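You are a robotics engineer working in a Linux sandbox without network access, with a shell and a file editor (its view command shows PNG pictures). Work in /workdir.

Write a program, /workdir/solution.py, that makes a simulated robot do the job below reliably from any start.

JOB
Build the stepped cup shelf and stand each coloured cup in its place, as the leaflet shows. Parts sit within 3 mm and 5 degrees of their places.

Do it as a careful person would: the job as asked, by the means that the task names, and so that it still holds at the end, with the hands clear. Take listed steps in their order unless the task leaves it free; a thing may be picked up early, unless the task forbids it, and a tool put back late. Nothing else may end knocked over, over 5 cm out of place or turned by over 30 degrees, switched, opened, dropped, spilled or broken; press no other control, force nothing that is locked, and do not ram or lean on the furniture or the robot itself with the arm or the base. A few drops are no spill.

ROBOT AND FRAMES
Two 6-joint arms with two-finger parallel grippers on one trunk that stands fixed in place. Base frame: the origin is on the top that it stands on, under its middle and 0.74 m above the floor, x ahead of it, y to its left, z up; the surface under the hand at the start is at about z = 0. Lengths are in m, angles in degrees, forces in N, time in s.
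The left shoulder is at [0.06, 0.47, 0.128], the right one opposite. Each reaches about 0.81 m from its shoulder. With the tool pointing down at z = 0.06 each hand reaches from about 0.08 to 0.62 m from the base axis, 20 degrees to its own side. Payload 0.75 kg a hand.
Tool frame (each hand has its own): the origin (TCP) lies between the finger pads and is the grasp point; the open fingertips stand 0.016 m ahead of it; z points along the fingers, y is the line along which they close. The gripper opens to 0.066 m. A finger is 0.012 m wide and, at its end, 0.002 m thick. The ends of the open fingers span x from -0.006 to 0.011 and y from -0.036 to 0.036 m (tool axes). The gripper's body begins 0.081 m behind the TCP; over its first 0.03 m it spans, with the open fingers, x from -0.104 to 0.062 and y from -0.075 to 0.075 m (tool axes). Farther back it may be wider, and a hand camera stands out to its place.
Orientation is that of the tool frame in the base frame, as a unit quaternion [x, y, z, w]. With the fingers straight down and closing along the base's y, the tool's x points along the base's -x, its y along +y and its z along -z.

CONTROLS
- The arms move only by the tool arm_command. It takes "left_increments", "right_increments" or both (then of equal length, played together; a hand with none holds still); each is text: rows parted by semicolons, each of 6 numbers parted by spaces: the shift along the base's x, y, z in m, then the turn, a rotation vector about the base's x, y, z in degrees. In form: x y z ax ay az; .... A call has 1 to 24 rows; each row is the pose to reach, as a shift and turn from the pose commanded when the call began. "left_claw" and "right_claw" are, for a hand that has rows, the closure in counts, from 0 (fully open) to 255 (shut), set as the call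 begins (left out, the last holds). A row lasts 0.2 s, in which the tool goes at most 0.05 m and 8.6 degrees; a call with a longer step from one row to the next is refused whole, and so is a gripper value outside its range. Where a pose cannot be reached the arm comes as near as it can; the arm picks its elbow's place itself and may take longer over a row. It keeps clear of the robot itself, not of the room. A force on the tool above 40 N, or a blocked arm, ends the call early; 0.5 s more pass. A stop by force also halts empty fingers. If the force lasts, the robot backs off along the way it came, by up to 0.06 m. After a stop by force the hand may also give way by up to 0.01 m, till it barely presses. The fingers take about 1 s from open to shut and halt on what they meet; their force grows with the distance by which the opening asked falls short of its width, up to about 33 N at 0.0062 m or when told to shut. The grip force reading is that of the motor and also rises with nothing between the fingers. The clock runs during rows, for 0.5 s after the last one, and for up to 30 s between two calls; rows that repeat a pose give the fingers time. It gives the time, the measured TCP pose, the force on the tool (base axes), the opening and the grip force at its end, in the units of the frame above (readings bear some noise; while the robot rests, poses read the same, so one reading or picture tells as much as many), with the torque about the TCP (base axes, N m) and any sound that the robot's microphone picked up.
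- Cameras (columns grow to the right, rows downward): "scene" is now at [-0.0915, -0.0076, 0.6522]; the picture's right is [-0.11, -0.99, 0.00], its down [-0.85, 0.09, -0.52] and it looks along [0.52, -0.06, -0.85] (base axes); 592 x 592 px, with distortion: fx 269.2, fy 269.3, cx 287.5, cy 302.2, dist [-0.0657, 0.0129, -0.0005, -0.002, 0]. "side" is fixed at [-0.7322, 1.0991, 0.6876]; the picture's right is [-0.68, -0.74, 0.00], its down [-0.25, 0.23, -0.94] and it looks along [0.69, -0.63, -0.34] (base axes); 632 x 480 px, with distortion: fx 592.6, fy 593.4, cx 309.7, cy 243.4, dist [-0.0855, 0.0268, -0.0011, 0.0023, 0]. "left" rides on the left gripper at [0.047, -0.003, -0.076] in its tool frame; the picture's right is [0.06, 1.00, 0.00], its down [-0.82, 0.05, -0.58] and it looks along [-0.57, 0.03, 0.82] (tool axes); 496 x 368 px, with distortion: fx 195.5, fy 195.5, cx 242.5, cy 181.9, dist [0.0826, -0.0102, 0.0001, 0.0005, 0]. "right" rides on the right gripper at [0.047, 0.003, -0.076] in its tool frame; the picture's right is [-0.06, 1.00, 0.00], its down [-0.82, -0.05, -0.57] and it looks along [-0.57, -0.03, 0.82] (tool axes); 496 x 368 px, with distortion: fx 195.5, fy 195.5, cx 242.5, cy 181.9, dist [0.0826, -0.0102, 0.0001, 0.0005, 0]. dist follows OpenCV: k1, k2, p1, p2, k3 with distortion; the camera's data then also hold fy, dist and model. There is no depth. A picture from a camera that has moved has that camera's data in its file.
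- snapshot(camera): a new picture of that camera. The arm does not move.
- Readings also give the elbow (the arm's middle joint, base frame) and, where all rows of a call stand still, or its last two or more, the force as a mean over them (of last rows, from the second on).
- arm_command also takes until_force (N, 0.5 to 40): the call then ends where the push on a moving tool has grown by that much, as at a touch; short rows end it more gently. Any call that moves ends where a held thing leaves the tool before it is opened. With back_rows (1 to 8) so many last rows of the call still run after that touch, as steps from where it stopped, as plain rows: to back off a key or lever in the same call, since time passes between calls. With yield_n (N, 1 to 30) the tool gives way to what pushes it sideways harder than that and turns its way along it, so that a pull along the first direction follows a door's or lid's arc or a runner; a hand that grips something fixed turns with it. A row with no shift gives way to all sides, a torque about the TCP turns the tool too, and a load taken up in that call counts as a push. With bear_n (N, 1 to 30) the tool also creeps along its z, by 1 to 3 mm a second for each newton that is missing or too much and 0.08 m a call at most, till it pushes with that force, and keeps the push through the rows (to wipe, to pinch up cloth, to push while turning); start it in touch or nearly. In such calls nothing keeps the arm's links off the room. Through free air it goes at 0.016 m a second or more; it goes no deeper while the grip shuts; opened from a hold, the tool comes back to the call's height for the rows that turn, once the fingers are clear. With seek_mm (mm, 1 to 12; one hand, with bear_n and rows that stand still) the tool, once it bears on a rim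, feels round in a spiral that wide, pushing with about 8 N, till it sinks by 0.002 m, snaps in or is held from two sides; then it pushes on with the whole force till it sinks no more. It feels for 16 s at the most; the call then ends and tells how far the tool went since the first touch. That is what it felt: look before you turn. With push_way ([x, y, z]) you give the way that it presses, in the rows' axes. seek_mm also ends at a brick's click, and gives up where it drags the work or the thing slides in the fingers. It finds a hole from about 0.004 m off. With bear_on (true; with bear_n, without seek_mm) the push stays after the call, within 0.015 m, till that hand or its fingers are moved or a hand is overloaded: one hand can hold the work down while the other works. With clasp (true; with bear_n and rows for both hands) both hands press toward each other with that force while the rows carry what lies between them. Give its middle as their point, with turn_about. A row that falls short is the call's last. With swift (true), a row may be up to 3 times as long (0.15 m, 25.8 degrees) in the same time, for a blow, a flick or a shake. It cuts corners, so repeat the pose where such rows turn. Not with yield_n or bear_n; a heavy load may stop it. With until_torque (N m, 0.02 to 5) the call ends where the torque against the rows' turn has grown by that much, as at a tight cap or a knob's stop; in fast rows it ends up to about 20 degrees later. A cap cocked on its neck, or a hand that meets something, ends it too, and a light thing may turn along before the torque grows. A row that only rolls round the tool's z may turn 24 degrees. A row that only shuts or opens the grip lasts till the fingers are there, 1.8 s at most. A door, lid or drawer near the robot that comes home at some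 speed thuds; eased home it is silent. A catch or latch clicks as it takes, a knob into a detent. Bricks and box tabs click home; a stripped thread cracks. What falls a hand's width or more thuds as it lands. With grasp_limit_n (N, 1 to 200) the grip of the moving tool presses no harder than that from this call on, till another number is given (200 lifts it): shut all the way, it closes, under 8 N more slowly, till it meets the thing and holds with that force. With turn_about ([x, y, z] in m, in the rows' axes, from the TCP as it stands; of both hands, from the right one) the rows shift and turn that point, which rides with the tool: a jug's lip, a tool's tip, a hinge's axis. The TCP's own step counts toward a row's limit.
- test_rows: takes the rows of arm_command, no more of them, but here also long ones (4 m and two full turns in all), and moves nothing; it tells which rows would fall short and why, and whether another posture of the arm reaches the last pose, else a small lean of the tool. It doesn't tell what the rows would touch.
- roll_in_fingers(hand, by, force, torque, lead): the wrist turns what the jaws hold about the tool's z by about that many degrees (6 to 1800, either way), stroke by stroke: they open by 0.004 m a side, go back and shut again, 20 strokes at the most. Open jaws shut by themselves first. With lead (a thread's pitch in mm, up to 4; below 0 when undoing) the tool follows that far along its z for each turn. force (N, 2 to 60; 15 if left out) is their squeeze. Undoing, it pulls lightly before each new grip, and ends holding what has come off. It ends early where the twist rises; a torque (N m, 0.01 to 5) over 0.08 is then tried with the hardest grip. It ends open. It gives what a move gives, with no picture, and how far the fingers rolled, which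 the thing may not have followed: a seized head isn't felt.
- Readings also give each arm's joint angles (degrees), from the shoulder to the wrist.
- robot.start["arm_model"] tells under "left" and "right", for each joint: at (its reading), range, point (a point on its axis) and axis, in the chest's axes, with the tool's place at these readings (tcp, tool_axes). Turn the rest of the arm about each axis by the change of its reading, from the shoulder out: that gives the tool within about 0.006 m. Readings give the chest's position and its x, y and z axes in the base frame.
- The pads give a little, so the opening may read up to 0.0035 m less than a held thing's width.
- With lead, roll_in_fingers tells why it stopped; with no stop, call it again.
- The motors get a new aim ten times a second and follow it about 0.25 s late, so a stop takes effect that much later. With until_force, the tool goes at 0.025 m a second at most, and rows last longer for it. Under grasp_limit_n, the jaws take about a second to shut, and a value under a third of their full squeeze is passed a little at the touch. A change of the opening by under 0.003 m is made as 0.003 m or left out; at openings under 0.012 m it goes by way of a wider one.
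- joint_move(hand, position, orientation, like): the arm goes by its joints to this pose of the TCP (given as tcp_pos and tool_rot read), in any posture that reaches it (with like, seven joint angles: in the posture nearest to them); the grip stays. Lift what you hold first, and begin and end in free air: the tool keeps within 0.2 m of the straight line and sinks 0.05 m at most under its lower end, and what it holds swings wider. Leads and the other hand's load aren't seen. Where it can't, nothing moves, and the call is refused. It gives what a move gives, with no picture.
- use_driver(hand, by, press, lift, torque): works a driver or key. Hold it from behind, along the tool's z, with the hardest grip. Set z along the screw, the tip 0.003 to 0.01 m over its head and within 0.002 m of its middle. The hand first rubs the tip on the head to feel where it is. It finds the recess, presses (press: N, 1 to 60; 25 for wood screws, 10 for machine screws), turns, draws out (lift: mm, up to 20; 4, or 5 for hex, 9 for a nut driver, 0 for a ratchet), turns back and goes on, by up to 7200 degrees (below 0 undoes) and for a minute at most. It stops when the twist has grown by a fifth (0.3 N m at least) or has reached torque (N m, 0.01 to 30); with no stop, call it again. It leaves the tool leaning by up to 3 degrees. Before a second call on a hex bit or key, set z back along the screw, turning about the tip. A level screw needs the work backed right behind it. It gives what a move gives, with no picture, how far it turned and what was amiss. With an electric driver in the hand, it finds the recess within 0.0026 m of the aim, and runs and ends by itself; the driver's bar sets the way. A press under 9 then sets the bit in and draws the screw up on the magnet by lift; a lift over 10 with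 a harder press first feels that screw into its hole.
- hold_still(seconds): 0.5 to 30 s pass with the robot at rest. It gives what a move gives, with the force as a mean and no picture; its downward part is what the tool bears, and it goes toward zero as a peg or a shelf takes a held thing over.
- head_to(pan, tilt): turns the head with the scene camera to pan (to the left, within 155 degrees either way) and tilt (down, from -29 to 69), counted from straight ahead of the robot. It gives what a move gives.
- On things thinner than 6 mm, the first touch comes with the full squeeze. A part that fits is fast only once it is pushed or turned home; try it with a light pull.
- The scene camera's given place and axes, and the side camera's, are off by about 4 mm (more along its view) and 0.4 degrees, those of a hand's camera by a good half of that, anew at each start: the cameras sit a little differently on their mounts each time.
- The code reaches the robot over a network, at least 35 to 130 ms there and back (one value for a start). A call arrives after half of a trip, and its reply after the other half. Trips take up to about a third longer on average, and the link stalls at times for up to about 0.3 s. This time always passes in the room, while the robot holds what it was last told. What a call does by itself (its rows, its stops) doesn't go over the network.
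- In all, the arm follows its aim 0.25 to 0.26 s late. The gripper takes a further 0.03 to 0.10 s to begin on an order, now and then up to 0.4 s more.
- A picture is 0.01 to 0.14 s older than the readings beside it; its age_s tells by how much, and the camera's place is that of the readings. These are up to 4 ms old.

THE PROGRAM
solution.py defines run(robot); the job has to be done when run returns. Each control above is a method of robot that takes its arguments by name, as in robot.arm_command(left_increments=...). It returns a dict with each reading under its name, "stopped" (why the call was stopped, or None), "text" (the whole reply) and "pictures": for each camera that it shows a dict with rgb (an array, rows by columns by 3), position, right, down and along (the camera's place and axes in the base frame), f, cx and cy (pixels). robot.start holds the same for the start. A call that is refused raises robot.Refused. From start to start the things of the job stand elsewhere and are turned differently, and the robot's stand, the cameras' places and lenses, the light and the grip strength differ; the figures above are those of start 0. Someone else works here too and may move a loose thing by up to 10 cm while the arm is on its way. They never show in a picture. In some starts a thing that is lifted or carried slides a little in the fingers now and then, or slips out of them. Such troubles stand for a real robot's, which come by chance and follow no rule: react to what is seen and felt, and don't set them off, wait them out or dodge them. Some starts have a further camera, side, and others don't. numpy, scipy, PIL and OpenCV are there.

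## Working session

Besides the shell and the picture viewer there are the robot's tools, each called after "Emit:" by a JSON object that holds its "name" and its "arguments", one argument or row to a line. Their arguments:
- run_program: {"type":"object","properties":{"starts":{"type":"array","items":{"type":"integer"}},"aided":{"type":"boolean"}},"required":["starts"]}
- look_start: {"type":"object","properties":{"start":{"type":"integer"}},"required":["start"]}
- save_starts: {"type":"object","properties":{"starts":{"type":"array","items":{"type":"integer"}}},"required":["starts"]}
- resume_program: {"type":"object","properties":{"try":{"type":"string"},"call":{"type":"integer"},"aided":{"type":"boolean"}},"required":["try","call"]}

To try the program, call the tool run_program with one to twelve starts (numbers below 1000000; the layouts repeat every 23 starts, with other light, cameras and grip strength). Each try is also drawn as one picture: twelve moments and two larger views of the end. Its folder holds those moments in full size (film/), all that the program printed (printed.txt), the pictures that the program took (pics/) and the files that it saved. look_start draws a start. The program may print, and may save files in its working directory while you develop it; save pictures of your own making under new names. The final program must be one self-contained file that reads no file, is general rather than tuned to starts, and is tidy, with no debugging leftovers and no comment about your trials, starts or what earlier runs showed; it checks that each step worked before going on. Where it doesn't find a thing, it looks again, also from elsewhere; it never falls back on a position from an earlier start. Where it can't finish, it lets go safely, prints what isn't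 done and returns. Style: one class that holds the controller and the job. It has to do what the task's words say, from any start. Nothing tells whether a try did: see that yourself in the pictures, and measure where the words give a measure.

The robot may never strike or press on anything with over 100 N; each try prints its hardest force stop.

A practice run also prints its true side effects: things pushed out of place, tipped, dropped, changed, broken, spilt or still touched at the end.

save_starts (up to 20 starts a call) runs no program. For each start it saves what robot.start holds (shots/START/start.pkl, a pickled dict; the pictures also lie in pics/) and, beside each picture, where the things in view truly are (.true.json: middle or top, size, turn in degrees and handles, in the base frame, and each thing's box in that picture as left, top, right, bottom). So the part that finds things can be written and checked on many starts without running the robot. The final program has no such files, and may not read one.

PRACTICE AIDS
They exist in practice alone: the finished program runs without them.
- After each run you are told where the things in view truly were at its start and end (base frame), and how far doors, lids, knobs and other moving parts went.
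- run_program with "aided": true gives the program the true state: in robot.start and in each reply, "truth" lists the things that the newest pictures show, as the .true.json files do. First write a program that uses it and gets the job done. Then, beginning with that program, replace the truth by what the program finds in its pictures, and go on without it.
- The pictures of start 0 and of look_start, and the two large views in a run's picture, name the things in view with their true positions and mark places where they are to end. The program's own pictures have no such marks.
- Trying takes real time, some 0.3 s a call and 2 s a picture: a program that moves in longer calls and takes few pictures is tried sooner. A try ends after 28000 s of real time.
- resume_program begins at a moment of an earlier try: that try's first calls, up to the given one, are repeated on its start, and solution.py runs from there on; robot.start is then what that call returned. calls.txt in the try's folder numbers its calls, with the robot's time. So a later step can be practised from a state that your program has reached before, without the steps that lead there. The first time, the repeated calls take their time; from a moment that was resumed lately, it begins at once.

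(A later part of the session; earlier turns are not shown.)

```bash
cd /workdir && cat src/a_head.py src/b_init.py src/f_plan.py
```

```text
"""Builds the stepped cup shelf and stands the cups in their places.

Lengths are in mm and angles in degrees; a pose is a 4 x 4 matrix in the base frame.
"""
from contextlib import suppress
from itertools import chain, product, tee
from types import SimpleNamespace as Record

import cv2
import numpy as np
from numpy.linalg import inv, norm
from scipy.spatial import ConvexHull, cKDTree
from scipy.spatial.transform import Rotation

# The leaflet: what goes where along the plinth, and on which tier, in order.
STEPS = (("upright", -132, 0), ("upright", -30, 0), ("upright", 132, 0), ("white", 51, 0), ("blue", -81, 0),
         ("long", 0, 1), ("upright", -110, 1), ("upright", 20, 1), ("upright", 110, 1),
         ("green", 65, 1), ("yellow", -45, 1),
         ("medium", 0, 2), ("upright", -88, 2), ("upright", -8, 2), ("red", 65, 2),
         ("short", -48, 3), ("white", -48, 3))
TIER = 68
PLINTH_SLOTS = (-132, -30, 132)
BOARDS = {"long": (290, (-132, -110, -30, 20, 110, 132)), "medium": (246, (-110, -88, -8, 20, 110)),
          "short": (110, (-40, 40))}
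# The cups, with the shares of red, green and blue in their colours.
CUPS = {"blue": (0.08, 0.26, 0.66), "red": (0.82, 0.09, 0.08), "green": (0.21, 0.53, 0.26),
        "yellow": (0.55, 0.41, 0.04), "white": (0.34, 0.35, 0.31)}
CUP_PROFILE = ((10.5, -15.5), (13.0, -9.5), (17.5, -1.5), (20.3, 8.5), (22, 14.7))
RIM = 3
PLAIN, DARK, COLOURED = range(3)

# The mix of the red, green and blue shares that tells a material from its surroundings,
# and by how much it exceeds the table's.
TINTS = {"wood": ((1, -2, 1), 0.13), "white": ((-1, -1, 2), 0.3), "blue": ((-1, -1, 2), 0.9),
         "green": ((-2, 2, 0), 0.55), "yellow": ((1, 1, -2), 0.35), "red": ((2, -2, 0), 0.9)}

# The arm: each joint's link and axis, its range with a margin, and the lag that friction causes.
LINKS = (((0, 0, 0), 2), ((0, 0, 0), 1), ((59.55, 0, 300), 1), ((0, 0, 200), 2), ((0, 0, 100), 1), ((0, 0, 199.8), 2))
JOINT_RANGE = np.array([(-150, 150), (-90, 70), (36, 168), (-110, 110), (15, 122), (-172, 172)]).T
FRICTION = np.array([0.22, 0.65, 0.5, 0.2, 0.18, 0.3])
DWELL = 3
OPENING = 66
HOVER = 50
CUP_GRIP = 14
TIGHT = -0.15
SITE_X, SITE_Y = (160, 180, 200), 40
# Where the plinth is pinched, and how far its other end can be steered aside for each mm that it runs ahead.
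PINCH, STEER = 143.25, 0.65
PARKING = (280, 480, 300)
# From where the table is searched: the head's pans, then the hands' places and leans.
PANS = (-8, 25, -40)
LOOKOUTS = ((280, 480, 0), (250, 250, 0), (70, 245, 0), (130, 130, 0), (370, 170, 10), (420, 420, 15))
# Distance, lean and roll of the hand for a look at the whole shelf, and where the fingers leave the view free.
VIEWPOINTS = ((330, 20, 0), (240, 10, 50), (210, 20, -40))
SIGHT = np.array([-0.26, 0, 0.97])
# Shifts and turns with which a part is offered to its joint, one after another.
OFFERS = ((0, 0, 0), (0, 0, 0), (1.5, 0, 0), (-1.5, 0, 0), (0, 1.5, 0), (0, -1.5, 0), (0, 0, 0.6), (0, 0, -0.6),
          (1.7, 1.7, 0), (-1.7, -1.7, 0), (1.7, -1.7, 0), (-1.7, 1.7, 0), (3, 0, 0), (-3, 0, 0), (0, 3, 0), (0, -3, 0))
# How far the joints' readings and the hand's seat on the wrist may be off,
# and by how much that may change from one picture to the next.
ARM_DOUBT = (0.7, 0.6, 0.6, 2.5, 2.5, 2.5, 0.6, 0.6, 0.8, 0.25, 0.25, 0.1)
ARM_DRIFT = (0.015, 0.025, 0.025, 0.025, 0.025, 0.03, 0.15, 0.15, 0.15, 0.02, 0.02, 0.02)
# How much farther than that the shelf is looked for in a picture.
LEEWAY = (3, 3, 3, 1, 1, 1)

# One finger, from the plane of its pad outward: what it may hide, and the outline of its tip.
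FINGER_SHADE = (((-8, -1, 19), (8, -1, 19), (8, 4, 19), (-8, 4, 19), (22, -1, -45), (22, 42, -45),
                 (-20, -1, -45), (-20, 42, -45), (-20, 2, -75), (-20, 40, -75)),
                ((30, 3, -52), (30, 30, -52), (26, 3, -43), (26, 30, -43), (30, 3, -62), (30, 30, -62),
                 (0, 3, -78), (0, 32, -78), (0, 3, -43), (0, 30, -43)))
FINGER_BODY = ((-3, 9, 2, 16), (-7, 12, 11, 1), (-13, 16, 23, -20), (-20, 22, 38, -45), (-20, 30, 42, -65))
FINGER_TIP = ((9, 22.5, -5), (8.4, 0, 16), (-2.2, 0, 16), (-9, 1.85, -5))

# The map of the table.
CELL = 3
MAP_X, MAP_Y = np.meshgrid(np.arange(-90, 750, CELL), np.arange(-840, 660, CELL), indexing="ij")


def pose(x=0, y=0, z=0, rx=0, ry=0, rz=0):
    """The pose with this shift and this rotation vector."""
    matrix = np.eye(4)
    matrix[:3, :3] = cv2.Rodrigues(np.radians([rx, ry, rz]))[0]
    matrix[:3, 3] = x, y, z
    return matrix


def numbers(matrix):
    """The shift and the rotation vector of a pose."""
    return np.r_[matrix[:3, 3], Rotation.from_matrix(matrix[:3, :3]).as_rotvec(degrees=True)]


def moved(matrix, points):
    return np.asarray(points) @ matrix[:3, :3].T + matrix[:3, 3]


def heading(matrix):
    return np.degrees(np.arctan2(matrix[1, 0], matrix[0, 0]))


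def upright_at(matrix, z):
    """The pose without its tilt, at this height."""
    return pose(*matrix[:2, 3], z, rz=heading(matrix))


def between(start, end, shift, turn):
    """Poses along the straight way from one pose to another, no more than this shift and turn apart."""
    way, spin = (end - start)[:3, 3], numbers(inv(start) @ end)[3:]
    count = 1 + int(max(norm(way) / shift, norm(spin) / turn))
    return [pose(*way * share) @ start @ pose(0, 0, 0, *spin * share) for share in np.arange(1, count + 1) / count]


def cells(points):
    """The column and row of the table's map in which points lie."""
    return (points[..., 1::-1] - (MAP_Y[0, 0], MAP_X[0, 0])) / CELL


def grid(*ranges):
    return np.array(list(product(*ranges)), float)


def rectangle(length, width, z):
    return grid((-length / 2, length / 2), (-width / 2, width / 2), (z,))[[0, 2, 3, 1]]


def ring(radius, z, count=12):
    angle = np.linspace(0, 2 * np.pi, count, endpoint=False)
    return np.c_[radius * np.cos(angle), radius * np.sin(angle), np.full(count, z)]


def drum(radius, height):
    return np.vstack([ring(radius, 0), ring(radius, height)])


def solid(points):
    """The planes that bound the convex hull of the points."""
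    return np.unique(ConvexHull(points).equations.round(5), axis=0)


# Points on the gripper's body, in the tool's frame, and on the forearm.
GRIPPER_BODY = np.vstack([grid(np.linspace(-45, 62, 8), np.linspace(-75, 75, 7), (-81,)),
                          grid(np.linspace(-104, 62, 7), (-45, -15, 15, 45), (-85, -111)),
                          grid((64,), (-21, 21), (-64,)), grid((77,), (-21, 21), (-83,)),
                          grid((-104, -45, 10, 70), (-55, 0, 55), (-150,)), ring(45, -200, 8)])
FOREARM = np.vstack([ring(38, z, 8) for z in (100, 50, 0, -60, -120)])


class ShelfBuilder:
    """Looks, plans and moves the two arms till the shelf stands."""

    def __init__(self, robot):
        self.robot = robot
        self.mishaps = (RuntimeError, ValueError, IndexError, cv2.error, robot.Refused)
        self.shapes = self.make_shapes()
        self.arms = [self.make_arm("left", 1), self.make_arm("right", -1)]
        self.plinth = self.make_part("plinth", "built", pose(z=12))
        self.parts = [self.make_part(kind, "fixed", pose(x, y))
                      for kind, x, y in (("post", 0, 0), ("foot", 60, 470), ("foot", 60, -470))]
        self.walls = np.zeros((0, 3))
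        self.shelf_lost = self.shelf_sure = False
        self.permits = {}
        self.table = self.bare = self.clutter = self.site = self.rack = self.trouble = None
        # The uncertainty of both arms' offsets and of the shelf's shift and turn.
        self.covariance = np.diag(np.r_[ARM_DOUBT, ARM_DOUBT, 8, 8, 1.5] ** 2)

    # ------------------------------------------------------------------ planning

    @staticmethod
    def seat(step):
        """Where the step's part belongs, in the plinth's frame."""
        kind, x, tier = STEPS[step]
        return pose(x, 0, 12 + TIER * tier + (28 if kind == "upright" else -6 if kind in BOARDS else 15.3))

    @staticmethod
    def grasps(kind, shifts):
        """Poses of the tool in a part's frame, closing across its width, each with its lean and its shift."""
        height = 2 if kind in CUPS else 4.5 if kind in BOARDS else 8
        leans, rolls = range(-30 if kind in BOARDS else 0, 41, 10), (0, 180) if kind in ("long", "medium") else (0,)
        return [(lean, shift, pose(shift, 0, height, rz=roll) @ pose(ry=180 - lean) @ pose(-2.5, 0, -8))
                for lean, roll, shift in product(leans, rolls, shifts)]

    def best_turn(self, arm, kind, place, grasp, obstacles, near=None):
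        """Of the turns that leave the part as it is, the one that suits the arm best, and its ease.

        Among turns that suit about as well, the one nearest to these joint angles is taken.
        """
        turns = range(0, 360, 15) if kind in CUPS else (0,) if kind in ("long", "medium") else (0, 180)
        points, options, best = self.hand_points(OPENING), [], (-np.inf, -np.inf, 0)
        for turn in turns:
            joints = self.solve(arm, place @ pose(rz=turn) @ grasp)
            options.append((self.slack(joints) / 15, 0 if near is None else norm(joints - near) / 1500, turn))
        for slack, detour, turn in sorted(options, reverse=True):
            if min(slack, 1) - detour > best[0]:
                ease = self.ease(arm, place @ pose(rz=turn) @ grasp, points, obstacles)
                best = max(best, (ease - detour, ease, turn), key=lambda entry: entry[0])
        return best[1:]

    def plan(self, part, start, goal, others, shifts=(0,)):
        """The best way to carry a part between two poses among the other parts, or None.

        A hand that leans far sees little of what lies under it, and a grasp that has failed is avoided.
        """
        obstacles, plans = self.obstacles(others), []
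        for arm, (lean, shift, grasp) in product(self.arms, self.grasps(part.kind, shifts)):
            taking, turn = self.best_turn(arm, part.kind, start, grasp, obstacles)
            putting = taking > 0 and self.best_turn(arm, part.kind, goal, grasp, obstacles)[0]
            cost = np.exp(-3 * taking) + np.exp(-3 * putting) + 0.003 * abs(lean - 10) + 0.012 * max(lean - 15, 0)
            cost += abs(shift) / 200 + 0.12 * part.failures.count((arm.name, lean))
            if putting > 0:
                plans.append(Record(arm=arm, part=part, grasp=grasp, turn=turn, lean=lean, cost=cost))
        return min(plans, key=lambda plan: plan.cost, default=None)

    def plan_later(self, part, start):
        """The way to carry a part to its seat when its turn has come and the shelf has grown."""
        shelf = [Record(kind=STEPS[step][0], pose=self.site @ self.seat(step)) for step in range(part.step)]
        others = [other for other in self.without(part) if other.state == "fixed"
                  or other.state != "built" and (other.step or len(STEPS) - 4) > part.step]
        plinth = Record(kind="plinth", pose=self.site)
        return self.plan(part, start, self.site @ self.seat(part.step), [plinth, *shelf, *others])

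    def plan_aside(self, part, reserved, limit):
        """The way to a bare spot, clear of the reserved plinth poses, from which building in costs under the limit."""
        free = cv2.dilate(np.uint8(self.bare | self.clutter), np.ones((7, 7))) & ~self.clutter
        for other in self.without(part) + [Record(kind="plinth", pose=place) for place in reserved]:
            for piece in self.shapes[other.kind].pieces:
                cv2.fillConvexPoly(free, cv2.convexHull(cells(moved(other.pose, piece)).round().astype(np.int32)), 0)
        room = cv2.distanceTransform(np.pad(free, 1), cv2.DIST_L2, 5)[1:-1, 1:-1] * CELL
        half = BOARDS[part.kind][0] / 2 - 20 if part.kind in BOARDS else 0
        spots = grid(range(-20, 460, 20), range(-560, 440, 20), range(0, 360, 15) if half else (0,))
        along = np.c_[np.cos(np.radians(spots[:, 2])), np.sin(np.radians(spots[:, 2]))]
        axis = spots[:, None, :2] + along[:, None] * np.linspace(-half, half, 9)[:, None]
        margin = self.sample(room, cells(axis)).min(1)
        cost = norm(spots[:, :2] - part.pose[:2, 3], axis=1) + 5 * np.maximum(65 - margin, 0)
        cost += 0.5 * norm(spots[:, :2] - self.site[:2, 3], axis=1) + 30 * (1 - along @ part.pose[:2, 0]) * (half > 0)
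        cost[margin < (46 if half else 42)] = np.inf
        cost[norm(np.abs(spots[:, :2]) - self.arms[0].shoulder[:2, 3], axis=1) < 250] = np.inf
        best = None
        for _ in range(30):
            if np.isinf(cost.min()):
                break
            x, y, turn = spots[cost.argmin()]
            cost[(norm(spots[:, :2] - (x, y), axis=1) < 45) & (along @ along[cost.argmin()] > 0.7)] = np.inf
            spot = pose(x, y, self.shapes[part.kind].height / 2, rz=turn)
            later = self.plan_later(part, spot)
            shifts = {0, half // 2, -half // 2}
            plan = later and later.cost < limit and self.plan(part, part.pose, spot, self.without(part), shifts)
            if plan and (best is None or plan.cost + later.cost < best[0]):
                best = plan.cost + later.cost, plan, spot
            if plan and later.cost < (0.4 if part.kind in CUPS else 0.3):
                break
        return best and best[1:]

    @staticmethod
    def trail(aims, end):
        """The poses that the plinth takes when one end is led through these; the other follows much like a trailer."""
        path, lead = [aims[0]], pose(PINCH * end)
        for aim in aims[1:]:
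            ahead, aside, *_, turn = numbers(inv(path[-1] @ lead) @ aim @ lead)
            limits = np.degrees((end * aside + STEER * abs(ahead) * np.array([-1, 1])) / (2 * PINCH))
            path.append(path[-1] @ lead @ pose(ahead, aside, rz=np.clip(turn, *limits)) @ inv(lead))
        return path

    def plan_slide(self):
        """The plinth's ways to where both arms reach, each with the end that leads and the loose parts in the way."""
        start, others, ways = self.plinth.pose, self.without(self.plinth), []
        obstacles = [self.obstacles([other]) for other in others]
        footprint = grid(np.linspace(-155, 155, 13), np.linspace(-52, 52, 5), (-4, 10))

        def gaps(points):
            return np.array([self.gaps(points, each)[:len(self.shapes[other.kind].solids)].min()
                             for other, each in zip(others, obstacles)])

        wanted = np.minimum(gaps(moved(start, footprint)) - 2, 14)
        paces = [powers for powers in product((1, 2.5, 7), repeat=3) if 1 in powers]
        for x, side, powers, end in product(SITE_X, (1, -1), paces, (1, -1)):
            change = np.array([x, SITE_Y + 10 * side, 90 * side]) - (*start[:2, 3], heading(start))
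            change[2] = (change[2] + 180) % 360 - 180
            curve = change * np.linspace(0, 1, 100)[:, None] ** powers
            length = np.cumsum(norm(np.diff(curve, axis=0, prepend=0) * (1, 1, 2.5), axis=1))
            stops = curve[np.searchsorted(length, np.linspace(0, 1, 13) * length[-1])]
            aims = [pose(dx, dy) @ start @ pose(rz=turn) for dx, dy, turn in stops]
            path = self.trail(aims, end)
            # What the trailing end still lacks is left to another stroke, which needs room too.
            sweep = path + between(path[-1], aims[-1], 25, 5)
            points = np.vstack([moved(place, footprint) for place in sweep])
            met = [(other, short) for other, short in zip(others, wanted - gaps(points)) if short > 0]
            touched = self.sample(np.uint8(self.clutter), cells(points)[None])
            left = [norm(moved(place - aims[-1], grid((-PINCH, PINCH), (0,), (0,))), axis=1).sum() for place in path]
            cost = norm(change[:2]) / 150 + abs(change[2]) / 60 + 0.3 * touched.sum() + 0.16 * np.log(max(powers))
            cost += sum((1 if other.kind in CUPS else 2.5) if other.state == "loose" else 1 + short
                        for other, short in met)
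            ways.append(Record(cost=cost + left[-1] / 120, end=end, path=path, sweep=sweep, left=left, arm=None,
                               blocking=[other for other, _ in met if other.state == "loose"]))
        return ways

    def plan_stroke(self, way):
        """Gives a way the arm and the pinch that follow it farthest, and tells whether that is any headway."""
        obstacles, points, strokes = self.obstacles(self.without(self.plinth, *way.blocking)), self.hand_points(20), []
        for arm, roll, lean in product(self.arms, (90, -90), (0, 15, -15)):
            pinch = pose(PINCH * way.end, 0, 5.5, rz=roll) @ pose(ry=180 - lean) @ pose(-3, 0, -16)
            eases, before = [], self.solve(arm, way.path[0] @ pinch)
            for place in way.path:
                ease, joints = self.ease(arm, place @ pinch, points, obstacles), self.solve(arm, place @ pinch)
                if ease < 0.15 or np.abs(joints - before).max() > 60:
                    break
                eases, before = eases + [ease], joints
            strokes.append((len(eases) + min(eases, default=0) - abs(lean) / 15, arm, pinch, max(len(eases), 1)))
        _, way.arm, way.pinch, count = max(strokes, key=lambda stroke: stroke[0])
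        way.path, way.cost = way.path[:count], way.cost + (way.left[count - 1] - way.left[-1]) / 120
        return way.left[count - 1] < way.left[0] - 20
```

```bash
cd /workdir && cat src/g_job.py src/z_run.py
```

```text
    # ------------------------------------------------------------------ handling parts

    def find_part(self, part, *views):
        """Looks for a part that is not where it was: in the pictures at hand, then from one place after another."""
        views = chain(views, self.overviews())
        if part.state == "racked":
            group, place = self.those("racked"), inv(part.pose) @ self.rack.pose
            self.find(group, [pose(z=8) @ inv(self.rack.pose) @ each.pose for each in group], views)
            self.rack.pose = part.pose @ place
        else:
            rest = pose(z=6, ry=90) if part.kind == "upright" else pose(z=self.shapes[part.kind].height / 2)
            self.find([part], [rest], views)

    def inspect(self, arm, part):
        """Measures a part from close by, and returns by how much it has shifted and turned."""
        def tried(kind, place, doubt):
            return self.measure(view, Record(kind=kind, pose=place), doubt, [part])

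        def best_along(kind, place):
            fits = [tried(kind, place @ pose(x), (4, 4, 4, 3, 3, 2)) for x in range(-110, 111, 10)]
            return max(fits, key=lambda fit: fit.score)

        before, view = part.pose, self.look(arm, part if part.state == "loose" else None)
        doubt = ((2, 2, 1, 2, 2, 2) if part.state == "racked" else (8, 8, 5, 4, 4, 3) if part.kind in BOARDS
                 else (8, 8, 3, 1, 1, 0))
        result = tried(part.kind, part.pose, doubt)
        for offset in ring(14, 0, 6):
            if result.match < 0.4:
                other = tried(part.kind, pose(*offset) @ part.pose, (7, 7, *doubt[2:]))
                result = other if other.match > max(result.match + 0.08, 0.3) else result
        if part.kind in BOARDS and result.match > 0.25:
            # The long edges and some of the slots also match if the board lies far along from there, or is another.
            other = best_along(part.kind, result.places[0])
            result = other if other.score > 1.05 * result.score else result
            for twin in (twin for twin in self.those("loose") if {twin.kind, part.kind} == {"long", "medium"}):
                other = best_along(twin.kind, result.places[0])
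                if other.score > 1.08 * result.score and other.match > 0.35:
                    part.pose, twin.pose = twin.pose, other.places[0]
                    raise RuntimeError("the long and the medium board have been taken for each other")
        if result.match < 0.25:
            self.find_part(part, view)
            raise RuntimeError(f"the {part.kind} part has moved")
        part.pose = result.places[0]
        change = numbers(inv(before) @ part.pose)
        return norm(change[:3]), norm(change[3:])

    def pick(self, plan):
        """Comes down over the part till a look shows it where the fingers are aimed, then grips and lifts it."""
        arm, part, grasp, close = plan.arm, plan.part, plan.grasp, False
        part.pose = part.pose @ pose(rz=plan.turn)
        self.travel(arm, part.pose @ pose(z=HOVER) @ grasp)
        for _ in range(6):
            shift, turn = self.inspect(arm, part)
            ease = self.ease(arm, part.pose @ grasp, self.hand_points(OPENING), self.obstacles(self.without(part)))
            if turn > 20 or shift > 40 or ease < TIGHT:
                raise RuntimeError(f"the {part.kind} part lies otherwise than planned")
            if close and shift < 3 and turn < 3:
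                break
            rise, close = pose(z=14 * close) @ self.tool(arm), shift < 10 and turn < 5
            if close:
                self.settle(arm, part.pose @ pose(z=36) @ grasp, 1.3)
            else:
                self.follow(arm, [rise, part.pose @ pose(z=HOVER) @ grasp])
        else:
            raise RuntimeError(f"the {part.kind} part is not seen clearly")
        self.follow(arm, [part.pose @ grasp], 12)
        if self.miss(arm, part.pose @ grasp)[1] > 4.5:
            raise RuntimeError(f"a finger came down on something beside the {part.kind} part")
        self.claw(arm, 0, CUP_GRIP if part.kind in CUPS else 200)
        if abs(arm.width - (39 if part.kind in CUPS else 57)) > 4:
            raise RuntimeError(f"the fingers have missed the {part.kind} part")
        arm.taken = self.tool(arm)
        slid = numbers(inv(arm.taken) @ part.pose @ grasp)
        arm.held, arm.grip, part.state = part, pose(slid[0], 0, slid[2], ry=slid[4]) @ inv(grasp), "held"
        part.origin = arm.taken @ arm.grip
        self.follow(arm, [pose(z=HOVER) @ arm.taken], 12)

    def release(self, arm):
        """Opens the hand and lifts it clear."""
        if arm.held:
            arm.held.state, arm.held = "loose", None
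        self.claw(arm, OPENING)
        self.follow(arm, [pose(z=HOVER) @ self.tool(arm)], 12)

    def take_back(self, arm):
        """Lets go of the held part where it was taken, with the hand turned as it was then."""
        tool = pose(*(arm.held.origin - arm.taken @ arm.grip)[:3, 3]) @ arm.taken
        self.travel(arm, pose(z=HOVER) @ tool)
        self.follow(arm, [pose(z=3) @ tool], 6)
        arm.held.pose = arm.held.origin
        self.release(arm)

    def put(self, arm):
        """Sets the held part down on the spot that the arm is bound for or, if there is none, in its seat."""
        part, spot, obstacles = arm.held, arm.spot, self.obstacles(self.without(arm.held))
        joined = part.kind not in CUPS if spot is None else part.kind == "upright" and abs(spot[2, 2]) > 0.9

        def goal():
            return self.plinth.pose @ self.seat(part.step) if spot is None else spot

        def tool(lift, x=0, y=0, spin=0):
            return pose(z=lift) @ goal() @ pose(x, y, rz=spin + turn) @ inv(arm.grip)

        def feasible(*place):
            return self.ease(arm, tool(*place), self.hand_points(OPENING), obstacles, (0,)) > TIGHT

        def look_from(*place):
            self.follow(arm, [tool(*place)])
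            seen = self.look(arm).shelf_seen
            if arm.width < 30:
                raise RuntimeError(f"the {part.kind} part has slipped out")
            if spot is not part.origin and not feasible(0):
                arm.spot = part.origin
                raise RuntimeError(f"the {part.kind} part has turned too far in the fingers")
            return seen

        def take_aim():
            seen = look_from(42)
            if spot is not None:
                return
            if part.kind in BOARDS:
                # A board hides what lies under it, so the hand looks from both sides of the shelf.
                seen += sum(look_from(42, 0, y) for y in (75, -75) if feasible(42, 0, y))
            if not seen:
                self.lose_shelf()
            if part.kind in BOARDS:
                self.follow(arm, [tool(28)])
            else:
                look_from(20 if joined else 9)

        def height():
            return self.miss(arm, tool(0))[1]

        _, turn = self.best_turn(arm, part.kind, goal(), inv(arm.grip), obstacles, arm.joints)
        self.travel(arm, tool(46))
        for offer in OFFERS:
            take_aim()
            if not joined:
                # On the table the fingertips would catch as they open if the hand came too low.
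                lift, aside, depth = (1.5, 0.6, 1.3) if spot is None else (3, 2, 2.3)
                self.settle(arm, tool(lift), aside, depth)
                return self.let_go(arm)
            # The first push is a light one, so that a tenon that misses its slot does no harm.
            self.settle(arm, tool(15.5, *offer), 0.8)
            self.follow(arm, [tool(3, *offer)], 4)
            if height() < 9:
                self.follow(arm, [tool(-2.5, *offer)], 4)
            if height() < 4:
                return self.let_go(arm)
            self.doubt_shelf(0.4)
        arm.spot = part.origin
        raise RuntimeError(f"the {part.kind} part does not go home")

    def let_go(self, arm):
        """Releases a part that has been set down; in its seat it counts as built in if it is seen to sit there."""
        part = arm.held
        self.release(arm)
        if arm.spot is not None:
            return
        doubt = (2, 2, 2, 1, 1, 0) if part.kind in CUPS else (2, 2, 3, 2, 2, 2)
        for shift in ((0, 0, 0), (0, 40, 25), (0, -80, 0)):
            if any(shift):
                self.follow(arm, [pose(*self.plinth.pose[:3, :3] @ shift) @ self.tool(arm)])
            result = self.refit(self.look(arm, part), [part], doubt)
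            if result.match > 0.25:
                break
        else:
            return self.find_part(part)
        part.pose, seat = result.places[0], self.plinth.pose @ self.seat(part.step)
        error, tilt = (part.pose - seat)[:3, 3], norm(part.pose[:2, 2])
        part.seatings += 1
        allowed = min(1.1 + 0.3 * part.seatings, 2.3) if part.kind in CUPS else 4
        if norm(error[:2]) < allowed and -6 < error[2] < 5 - tilt * self.shapes[part.kind].radius and tilt < 0.07:
            part.pose, part.state = seat, "built"

    def carry(self, plan, spot=None):
        plan.arm.spot, plan.arm.setbacks = spot, 0
        plan.part.failures.append((plan.arm.name, plan.lean))
        self.pick(plan)
        self.put(plan.arm)
        plan.part.failures.pop()

    def put_aside(self, part, reserved, limit=np.inf):
        """Moves a part to a better spot on the table, and tells whether there was one."""
        found = self.plan_aside(part, reserved, limit)
        if found:
            self.carry(*found)
        return bool(found)

    def choose(self, step):
        """The way to do a step, with whichever of the like parts is easy to get at; failing that, room is made."""
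        kind, seat, best = STEPS[step][0], self.plinth.pose @ self.seat(step), None
        choice = [part for part in self.those("loose", "racked") if part.kind == kind]
        choice = [part for part in choice if norm((part.pose - seat)[:3, 3]) < 40] or choice
        choice.sort(key=lambda part: (part.state != "loose", len(part.failures) // 2, part.step != step,
                                      norm((part.pose - self.plinth.pose)[:2, 3])))
        for plan in filter(None, (self.plan(part, part.pose, seat, self.without(part)) for part in choice)):
            best = min(best or plan, plan, key=lambda plan: plan.cost)
            if plan.cost < 0.6:
                break
        if best:
            for part in choice:
                part.step = best.part.step if part.step == step else part.step
            best.part.step = step
            return best
        apart = sorted(((norm((part.pose - choice[0].pose)[:2, 3]), part) for part in self.those("loose")
                        if part.kind != "upright"), key=lambda entry: entry[0])
        if not any(self.put_aside(part, [self.site]) for distance, part in apart[:3] if distance < 170):
            raise RuntimeError(f"neither hand gets at the {kind} part")

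    def build_in(self, step):
        """Tells whether the step is done; if it is not, carries its part to the seat."""
        if any(part.step == step for part in self.those("built")):
            return True
        plan = self.choose(step)
        if not plan:
            return False
        kind, seat = plan.part.kind, self.plinth.pose @ self.seat(step)
        if kind in BOARDS:
            # With the hand still empty, a look from where the board is to go tells how the arm errs there.
            _, turn = self.best_turn(plan.arm, kind, seat, plan.grasp, self.obstacles(self.parts))
            self.travel(plan.arm, seat @ pose(z=35, rz=turn) @ plan.grasp)
            self.look(plan.arm, self.plinth)
        self.carry(plan)
        return False

    # ------------------------------------------------------------------ the plinth

    def hover_over_shelf(self, arm, distance, lean, roll):
        toward = (self.plinth.pose - arm.shoulder)[:2, 3]
        top = max(part.pose[2, 3] for part in self.those("built"))
        tool = pose(*self.plinth.pose[:2, 3], 0.7 * top, rz=np.degrees(np.arctan2(toward[1], toward[0])))
        tool = tool @ pose(ry=180 - lean - max(norm(toward) - 600, 0) / 12) @ pose(rz=roll)
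        tool = tool @ pose(*-arm.mount[:3, 3] - distance * SIGHT)
        self.travel(arm, self.frames(arm, self.raised(arm, tool, 0) + arm.offsets[:6])[-1], 205)

    def calibrate(self, arm):
        """Looks at the plinth from several sides, which tells how far the arm's readings are off."""
        for viewpoint in VIEWPOINTS:
            self.hover_over_shelf(arm, *viewpoint)
            view = self.look(arm, self.plinth)
        if self.measure(view, self.plinth, (1, 1, 1, 0.3, 0.3, 0.3)).places[0][:2, 0] @ self.plinth.pose[:2, 0] < 0:
            self.plinth.pose = self.plinth.pose @ pose(rz=180)
        return True

    def find_shelf(self):
        """Finds the shelf anew after it has shifted: near where it was, or else anywhere."""
        arm = min(self.arms, key=lambda arm: (bool(arm.held), norm((self.tool(arm) - self.plinth.pose)[:2, 3])))
        self.doubt_shelf(5)
        self.hover_over_shelf(arm, *VIEWPOINTS[0])
        if not self.register(arm, self.hand_view(arm)):
            shelf, before = sorted(self.those("built"), key=lambda part: part.pose[2, 3]), self.plinth.pose
            rests = [pose(z=12) @ inv(before) @ part.pose for part in shelf]
            self.find(shelf, rests, self.overviews())
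            base = upright_at(self.plinth.pose, 0) @ pose(rz=180 * (self.plinth.pose[:2, 0] @ before[:2, 0] < 0))
            for part, rest in zip(shelf, rests):
                part.pose = base @ rest
            self.hover_over_shelf(arm, *VIEWPOINTS[0])
            self.look(arm, self.plinth)
        self.shelf_lost, self.shelf_sure = False, True

    def slide_plinth(self):
        """Tells whether both arms reach the plinth; if not, clears a part out of its way or pulls at one end."""
        (x, y), side = self.plinth.pose[:2, 3], self.plinth.pose[1, 0]
        if SITE_X[0] - 20 < x < SITE_X[-1] + 25 and abs(y - SITE_Y - 10 * side) < 28 and abs(side) > 0.975:
            self.site = self.plinth.pose
            return True
        ways = self.plan_slide()
        while ways:
            way, *ways = sorted(ways, key=lambda way: way.cost)
            self.site = way.sweep[-1]
            if not way.arm:
                ways += [way] if self.plan_stroke(way) else []
            elif not way.blocking:
                self.drag(way.arm, way.pinch, way.path)
                return False
            elif self.put_aside(way.blocking[0], way.sweep):
                return False
        raise RuntimeError("the plinth cannot be moved within reach of both hands")

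    def drag(self, arm, pinch, path):
        """Pinches the plinth between its end and the end slot, and draws it along the path."""
        self.travel(arm, pose(z=35) @ self.plinth.pose @ pinch)
        self.look(arm, self.plinth)
        self.claw(arm, 19.5)
        self.settle(arm, pose(z=13) @ self.plinth.pose @ pinch, 0.9)
        self.follow(arm, [self.plinth.pose @ pinch], 6)
        if self.miss(arm, self.plinth.pose @ pinch)[1] > 3.5:
            raise RuntimeError("the finger has missed the plinth's slot")
        self.claw(arm, 0)
        self.shelf_lost = True
        self.follow(arm, [place @ pinch for place in path[1:]], 10)
        self.follow(arm, [self.tool(arm)])
        self.plinth.pose = upright_at(self.tool(arm) @ inv(pinch), 12)
        self.claw(arm, arm.width + 3.5)
        self.recover()

    def make_room(self):
        """Moves a part that the grown shelf would keep the hands from; tells whether there is none."""
        self.site = self.plinth.pose
        for part in (part for part in self.those("loose") if part.kind != "upright"):
            plan = self.plan_later(part, part.pose)
            cost = plan.cost if plan else np.inf
            if cost > (0.5 if part.kind in CUPS else 0.4) and self.put_aside(part, [self.site], cost - 0.12):
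                return False
        return True

    # ------------------------------------------------------------------ the job

    def recover(self):
        """Gets the hands clear, finds what has been lost, and puts down what is still held."""
        for arm in self.arms:
            part = arm.held
            if part and arm.width < 30:
                fallen = norm((part.pose - part.origin)[:2, 3]) > 25
                self.release(arm)
                part.pose = part.origin
                if fallen:
                    self.find_part(part)
            elif not self.parked(arm):
                if not part and arm.width > 30:
                    self.claw(arm, OPENING)
                self.follow(arm, [pose(z=40) @ self.tool(arm)], 8)
                if not part:
                    self.claw(arm, OPENING)
        if self.shelf_lost:
            self.find_shelf()
        for arm in self.arms:
            if arm.held:
                arm.setbacks += 1
                if arm.setbacks > 2:
                    if arm.spot is not None:
                        self.clutter |= np.hypot(MAP_X - arm.spot[0, 3], MAP_Y - arm.spot[1, 3]) < 10
                    arm.spot = arm.held.origin
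                if arm.spot is arm.held.origin and (arm.held.kind != "upright" or arm.setbacks > 4):
                    self.take_back(arm)
                else:
                    self.put(arm)

    def persist(self, attempt, *arguments, tries=12):
        """Repeats an attempt till it tells that it is done, and recovers from whatever goes wrong in it."""
        for _ in range(tries):
            try:
                self.shelf_sure = False
                if self.trouble:
                    self.recover()
                self.trouble = None
                if attempt(*arguments):
                    return
            except self.mishaps as error:
                self.trouble = error
        raise RuntimeError(self.trouble or "it takes too many tries")

    def assign(self):
        """Gives each cup and board its step; of the white cups the one nearer the shelf goes first."""
        for part in sorted(self.those("loose"), key=lambda part: norm(part.pose[:2, 3] - (SITE_X[1], SITE_Y))):
            taken = [other.step for other in self.parts]
            part.step = next(step for step, (kind, _, _) in enumerate(STEPS) if kind == part.kind and step not in taken)

    def build(self):
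        self.survey()
        self.assign()
        for arm in self.arms[::-1]:
            self.persist(self.calibrate, arm)
        self.persist(self.slide_plinth, tries=24)
        for step, (kind, _, _) in enumerate(STEPS):
            if step == 0 or kind in ("long", "medium"):
                with suppress(RuntimeError):
                    self.persist(self.make_room, tries=8)
            self.persist(self.build_in, step)

    def work(self):
        """Does as much of the job as can be done, takes the hands clear, and tells what is left."""
        try:
            self.build()
        except self.mishaps as error:
            print(f"Cannot go on: {error}.")
        for arm in self.arms * 3:
            with suppress(*self.mishaps):
                if arm.held:
                    self.take_back(arm)
                self.park(arm)
        done = [part.step for part in self.those("built")]
        left = [f"{step + 1} ({kind})" for step, (kind, _, _) in enumerate(STEPS) if step not in done]
        print(f"Steps not done: {', '.join(left)}" if left else "The shelf is built, with the cups in their places.")


def run(robot):
    ShelfBuilder(robot).work()
```

```bash
cd /workdir && cat src/e_arm.py
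```

```text
    # ------------------------------------------------------------------ the arms

    def make_arm(self, name, side):
        arm = Record(name=name, shoulder=pose(60, 470 * side, 128), offsets=np.zeros(12), bias=np.zeros(6),
                     shifts=[], held=None, grip=None, taken=None, spot=None, setbacks=0, adrift=False)
        self.heed(arm, self.robot.start)
        arm.mount = inv(self.frames(arm, arm.joints)[-1]) @ self.make_view(self.robot.start["pictures"][name]).eye
        self.guess_command(arm)
        return arm

    @staticmethod
    def frames(arm, joints):
        frames = [arm.shoulder]
        for (link, axis), angle in zip(LINKS, joints):
            frames.append(frames[-1] @ pose(*link, *np.eye(3)[axis] * angle))
        return frames[1:]

    @staticmethod
    def inverse(arm, tool):
        """The joint angles for a pose; out of reach, the elbow's angle leaves its range."""
        wrist = tool[:3, 3] - LINKS[5][0][2] * tool[:3, 2] - arm.shoulder[:3, 3]
        (ahead, _, rise), lower = LINKS[2][0], LINKS[3][0][2] + LINKS[4][0][2]
        upper, skew = np.hypot(ahead, rise), np.arctan2(ahead, rise)
        bend = np.arccos(np.clip((wrist @ wrist - upper ** 2 - lower ** 2) / (2 * upper * lower), -1, 1))
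        lean = np.arctan2(norm(wrist[:2]), wrist[2]) - np.arctan2(lower * np.sin(bend), upper + lower * np.cos(bend))
        waist, shoulder, elbow = np.degrees([np.arctan2(wrist[1], wrist[0]), lean - skew, bend + skew])
        rest = (pose(rz=waist) @ pose(ry=shoulder + elbow)).T @ tool
        return np.r_[waist, shoulder, elbow, np.degrees([np.arctan2(rest[1, 2], rest[0, 2]),
                                                         np.arccos(np.clip(rest[2, 2], -1, 1)),
                                                         np.arctan2(rest[2, 1], -rest[2, 0])])]

    def sag(self, arm, joints):
        """How far the soft joints give under the arm's weight."""
        frames = self.frames(arm, joints)
        moment = 0.4 * np.cross(frames[5][:3, 2], (0, 0, -1))
        upper, lower = np.sin(np.radians([joints[1] + 11, joints[1] + joints[2]]))
        wrist = moment @ frames[3][:3, 2], moment @ frames[4][:3, 1]
        return np.array([0, 1.2 * upper + 0.6 * lower, 0.5 * lower, *wrist, 0])

    def guess_command(self, arm):
        arm.command = self.frames(arm, arm.joints - self.sag(arm, arm.joints))[-1]

    def tool(self, arm, offsets=None):
        """Where the tool truly is, as far as the pictures have told."""
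        offsets = arm.offsets if offsets is None else offsets
        return self.frames(arm, arm.joints + offsets[:6])[-1] @ pose(*offsets[6:])

    def solve(self, arm, tool):
        """What the joints read when the tool truly has this pose."""
        return self.inverse(arm, tool @ pose(*-arm.offsets[6:])) - arm.offsets[:6]

    def heed(self, arm, reply):
        read = pose(*np.multiply(reply[arm.name + "_tcp_pos"], 1000))
        read[:3, :3] = Rotation.from_quat(reply[arm.name + "_tool_rot"]).as_matrix()
        arm.joints, arm.width = self.inverse(arm, read), reply[arm.name + "_width"] * 1000
        if arm.held:
            arm.held.pose = self.tool(arm) @ arm.grip

    @staticmethod
    def rows(arm, poses):
        """The argument that commands the poses, one to a row; a turn may grow beyond half a circle."""
        rows, before = [], np.zeros(3)
        for aim in poses:
            turn = numbers(aim @ inv(arm.command))[3:]
            before = turn * (1 - 360 / norm(turn)) if norm(turn - before) > 200 else turn
            rows.append(" ".join(f"{number:.5f}" for number in (*(aim - arm.command)[:3, 3] / 1000, *before)))
        return {arm.name + "_increments": "; ".join(rows)}

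    def send(self, arm, poses, **options):
        for first in range(0, len(poses), 24):
            batch = poses[first:first + 24]
            reply = self.robot.arm_command(**self.rows(arm, batch), **options)
            self.heed(arm, reply)
            arm.command = batch[-1]
            if reply["stopped"] or "out of reach" in reply["text"]:
                self.guess_command(arm)
                arm.adrift = True
                raise RuntimeError(f"the {arm.name} arm has stopped short: {reply['stopped'] or 'out of reach'}")

    def drive(self, arm, path):
        """Runs the arm through joint readings till it rests, commanding as much more as weight and friction take."""
        poses, push, path = [arm.command], np.zeros(6), np.clip(path, *JOINT_RANGE)
        for before, joints in zip([arm.joints, *path], path):
            push = np.clip(push + 4 * (joints - before), -FRICTION, FRICTION)
            aim = self.frames(arm, joints - self.sag(arm, joints) + arm.bias + push)[-1]
            poses += between(poses[-1], aim, 45, 8)
        self.send(arm, poses[1:] + poses[-1:] * DWELL)
        if norm((self.frames(arm, arm.joints)[-1] - self.frames(arm, path[-1])[-1])[:3, 3]) > 28:
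            arm.adrift = True
            raise RuntimeError(f"the {arm.name} arm is held up")

    def follow(self, arm, stops, step=15):
        """Moves the tool on straight lines through the poses."""
        stops = [self.tool(arm), *stops]
        self.drive(arm, [self.solve(arm, tool) for a, b in zip(stops, stops[1:]) for tool in between(a, b, step, 4)])

    def miss(self, arm, target):
        """How far what the hand holds, or else the fingertips, are from where the target pose puts them."""
        points = moved(arm.grip, self.shapes[arm.held.kind].points) if arm.held else grid((0,), (-30, 30), (16,))
        error = moved(self.tool(arm), points) - moved(target, points)
        return norm(error[:, :2], axis=1).max(), error[:, 2].mean()

    def settle(self, arm, target, tolerance, depth=2.0):
        """Moves through free air to the pose, and again while the readings are too far off, sideways or in height."""
        blocked = 0
        for attempt in range(10):
            self.follow(arm, [target])
            aside, above = self.miss(arm, target)
            if max(aside / tolerance, abs(above) / depth) < 1 + 0.25 * max(attempt - 4, 0):
                return
            blocked = blocked + 1 if above > 5 else 0
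            if blocked > 2:
                break
            if blocked < 2:
                arm.bias = np.clip(arm.bias + 0.3 * np.clip(self.solve(arm, target) - arm.joints, -1, 1), -1, 1)
        if blocked or aside > 4:
            raise RuntimeError(f"the {arm.name} hand does not get to its place")

    def claw(self, arm, opening, force=200):
        self.send(arm, [arm.command], grasp_limit_n=force, **{arm.name + "_claw": round(255 * (1 - opening / OPENING))})

    # ------------------------------------------------------------------ keeping clear

    def obstacles(self, parts):
        """The planes of all the parts' solids, the table and the walls, and where each solid's planes begin."""
        solids = [planes @ inv(part.pose) for part in parts for planes in self.shapes[part.kind].solids]
        solids += [np.array([[-x, -y, 0, 10 - offset]]) for x, y, offset in self.walls] + [np.array([[0, 0, 1, 20]])]
        return np.vstack(solids), np.cumsum([0] + [len(planes) for planes in solids[:-1]])

    @staticmethod
    def gaps(points, obstacles):
        """How far the points stay from each solid."""
        planes, starts = obstacles
        return np.maximum.reduceat(planes[:, :3] @ points.T + planes[:, 3:], starts).min(1)

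    def hand_points(self, opening, kind=None, grip=None):
        """Points all over the gripper and what it holds, in the tool's frame."""
        fingers = [grid((low, high), side * (opening / 2 + np.array([0, thick])), (z,))
                   for low, high, thick, z in FINGER_BODY for side in (1, -1)]
        load = [moved(grip, self.shapes[kind].points[::14])] if kind else []
        return np.vstack([*fingers, *load, GRIPPER_BODY])

    def clearance(self, arm, joints, points, obstacles):
        frames = self.frames(arm, joints + arm.offsets[:6])
        return self.gaps(np.vstack([moved(frames[5], points), moved(frames[3], FOREARM)]), obstacles).min()

    def slack(self, joints):
        return min((joints - JOINT_RANGE[0]).min(), (JOINT_RANGE[1] - joints).min())

    def ease(self, arm, tool, points, obstacles, lifts=(0, HOVER)):
        """How well the tool takes a pose and rises from it: 1 with ease, 0 with no margin, below TIGHT not at all."""
        postures = [self.solve(arm, pose(z=lift) @ tool) for lift in lifts]
        ease = min(1, *(self.slack(joints) / 15 for joints in postures))
        if ease > TIGHT:
            ease = min(ease, *((self.clearance(arm, joints, points, obstacles) - 2) / 15 for joints in postures))
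        if ease > TIGHT and not self.permitted(arm, tool, 7):
            return min(ease, 0) if self.permitted(arm, tool, 1) else -1
        return ease

    def raised(self, arm, tool, height):
        """The joints for the pose lifted to a height, and drawn toward the shoulder as far as that takes."""
        tool = pose(z=max(height - tool[2, 3], 0)) @ tool
        inward = (arm.shoulder - tool)[:2, 3]
        for _ in range(40):
            if self.solve(arm, tool)[2] > JOINT_RANGE[0, 2]:
                break
            tool = pose(*inward * 0.015) @ tool
        return np.clip(self.solve(arm, tool), *JOINT_RANGE)

    def way(self, arm, target, height):
        """The joint readings on the way to a pose: up to a height, across and down."""
        stops = [arm.joints, self.raised(arm, self.tool(arm), height), self.raised(arm, target, height),
                 self.solve(arm, target)]
        path = [joints for a, b in zip(stops, stops[1:])
                for joints in np.linspace(a, b, 2 + int(norm((b - a) / (3, 3, 3.3, 5, 5, 5))))[1:]]
        return path[:-1] + [(path[-2] + path[-1]) / 2, path[-1]]

    def permitted(self, arm, tool, margin):
        """Whether the robot lets the tool come this near to its own shoulder, and nearer by the margin."""
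        inward, key = (arm.shoulder - tool)[:2, 3], (arm.name, margin, *self.solve(arm, tool).round())
        if norm(inward) < 225 and key not in self.permits:
            path = np.array(self.way(arm, pose(*margin * inward / norm(inward)) @ tool, 200))
            poses = [self.frames(arm, joints)[-1] for joints in path[np.linspace(0, len(path) - 1, 24).astype(int)]]
            answer = self.robot.test_rows(**self.rows(arm, poses))["text"]
            self.permits[key] = "robot's body" not in answer and "no clear posture" not in answer
        return self.permits.get(key, True)

    def travel(self, arm, target, lowest=100):
        """Brings the tool to a pose, over the height at which it keeps clearest of everything."""
        if arm.adrift:
            self.take_bearings(arm)
        if not np.allclose(target, self.parking(arm)):
            self.park(self.arms[arm is self.arms[0]])
        points = self.hand_points(arm.width, arm.held and arm.held.kind, arm.grip)
        obstacles, ways = self.obstacles(self.without(arm.held)), []
        for height in range(lowest, 400, 35):
            path = self.way(arm, target, height)
            room = np.array([self.clearance(arm, joints, points, obstacles) for joints in path])
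            ways.append(((np.maximum(30 - room, 0) ** 3).sum() / 100 + len(path), path))
            if room.min() > 30:
                break
        self.drive(arm, min(ways, key=lambda way: way[0])[1])

    def take_bearings(self, arm):
        """After a stop the commanded pose is known only roughly; a move by the joints, out in the open, sets it."""
        arm.adrift = False
        self.park(arm)
        self.heed(arm, self.robot.joint_move(hand=arm.name, position=(arm.command[:3, 3] / 1000).tolist(),
                                             orientation=Rotation.from_matrix(arm.command[:3, :3]).as_quat().tolist(),
                                             like=np.insert(arm.joints, 2, 0).tolist()))

    @staticmethod
    def parking(arm):
        return pose(PARKING[0], PARKING[1] * np.sign(arm.shoulder[1, 3]), PARKING[2], ry=180)

    def parked(self, arm):
        return norm((self.tool(arm) - self.parking(arm))[:3, 3]) < 30

    def park(self, arm):
        """Takes the arm out of the other's way and out of the head camera's view."""
        if not self.parked(arm):
            self.travel(arm, self.parking(arm), 100 if self.table is not None else 300)

    # ------------------------------------------------------------------ the hand cameras

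    def hand_view(self, arm):
        """A picture from the hand, with the fingers masked; it tells how the camera and a held part sit."""
        view = self.make_view(self.robot.snapshot(camera=arm.name)["pictures"][arm.name])
        tool = self.tool(arm)
        if arm.width > OPENING - 0.5 and len(arm.shifts) < 3:
            view.eye = tool @ arm.mount
            result = self.refit(view, [Record(kind="fingers", pose=tool)], (2.5, 2.5, 2.5, 0, 0, 0), frame=tool)
            if result.match > 0.45:
                arm.shifts.append(numbers(inv(result.places[0]) @ tool)[:3])
        view.eye = tool @ pose(*np.median(arm.shifts or [(0, 0, 0)], 0)) @ arm.mount
        if arm.held:
            self.see_grip(arm, view)
        for piece, side in product(FINGER_SHADE, (1, -1)):
            self.cover(view, view.free, moved(tool, np.add(piece, (0, arm.width / 2, 0)) * (1, side, 1)))
        return view

    def register(self, arm, view):
        """Sets the camera's pose by the shelf, and learns the arm's offsets from that as a Kalman filter does."""
        def shift(x, y, turn):
            return pose(x, y) @ self.plinth.pose @ pose(rz=turn) @ inv(self.plinth.pose)

        shelf, tool, own = self.those("built"), self.tool(arm), np.arange(12) + 12 * (arm is self.arms[1])
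        effect = np.zeros((6, 27))
        effect[:, own] = np.transpose([numbers(inv(self.tool(arm, arm.offsets + unit)) @ tool) for unit in np.eye(12)])
        effect[:, 24:] = np.transpose([numbers(inv(tool) @ shift(*unit) @ tool) for unit in np.eye(3)])
        root = np.linalg.cholesky(effect @ self.covariance @ effect.T + np.diag(LEEWAY) ** 2)
        result = self.fit(view, shelf, tool, root)
        if result.count < 40 or result.match < 0.25:
            return False
        self.covariance[own, own] += np.square(ARM_DRIFT)
        self.doubt_shelf(0.1)
        effect = inv(root) @ effect
        news, evidence = result.certainty - 0.99 * np.eye(6), result.certainty @ result.state
        # If the picture differs too much from what was expected, the shelf has been nudged.
        if evidence @ inv(news + news @ effect @ self.covariance @ effect.T @ news) @ evidence > 40:
            self.doubt_shelf(2)
        self.covariance = inv(inv(self.covariance) + effect.T @ news @ effect)
        change, camera = self.covariance @ effect.T @ evidence, inv(tool) @ view.eye
        for each, offsets in zip(self.arms, change[:24].reshape(2, 12)):
            each.offsets += offsets
        motion = shift(*change[24:])
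        for part in shelf:
            part.pose = motion @ part.pose
        view.eye = self.tool(arm) @ camera
        return True

    def doubt_shelf(self, shift):
        """Allows for the shelf having shifted by about so much."""
        self.covariance[24:, 24:] += np.diag((shift, shift, shift / 3.5)) ** 2

    def see_grip(self, arm, view):
        """Measures how the held part sits in the fingers, in which it may have turned or slid down."""
        tool, part, best = self.tool(arm), arm.held, 0.17
        believed, doubt = tool @ arm.grip, np.array((4, 0.8, 5, 1, 1.5 if part.kind in CUPS else 4, 1))
        for drop, scale in ((0, 1), (0, 2.5), (8, 1.5), (16, 1.5), (24, 1.5)):
            model = Record(kind=part.kind, pose=pose(z=-drop) @ believed)
            result = self.refit(view, [model], doubt * scale, [part], tool @ pose(z=8))
            if result.match > best + 0.08:
                best, arm.grip = result.match, inv(tool) @ result.places[0]
            if best > 0.45:
                break
        part.pose = tool @ arm.grip

    def lose_shelf(self):
        """Has the shelf looked for, unless that has just been done."""
        if not self.shelf_sure:
            self.shelf_lost = True
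            raise RuntimeError("the shelf is not where it was")

    def look(self, arm, focus=None):
        """Takes a picture from the hand and brings what is held, the shelf and the loose things nearby up to date.

        The part in focus is left to the caller, but for the plinth: that has to be seen.
        """
        view = self.hand_view(arm)
        near = self.site is not None and not self.shelf_lost and norm((self.plinth.pose - view.eye)[:2, 3]) < 380
        view.shelf_seen = (focus is self.plinth or near) and self.register(arm, view)
        if focus is self.plinth and not view.shelf_seen:
            self.lose_shelf()
        if arm.held:
            arm.held.pose = self.tool(arm) @ arm.grip
        for group in [self.those("racked"), *([part] for part in self.those("loose"))]:
            if any(norm((part.pose - view.eye)[:3, 3]) < 330 for part in group) and group[0] is not focus:
                result = self.refit(view, group, (6, 6, 1.5, 0.7, 0.7, 2))
                if result.count > 25 and result.match > 0.35:
                    for part, place in zip(group, result.places):
                        part.pose = place
        return view
```

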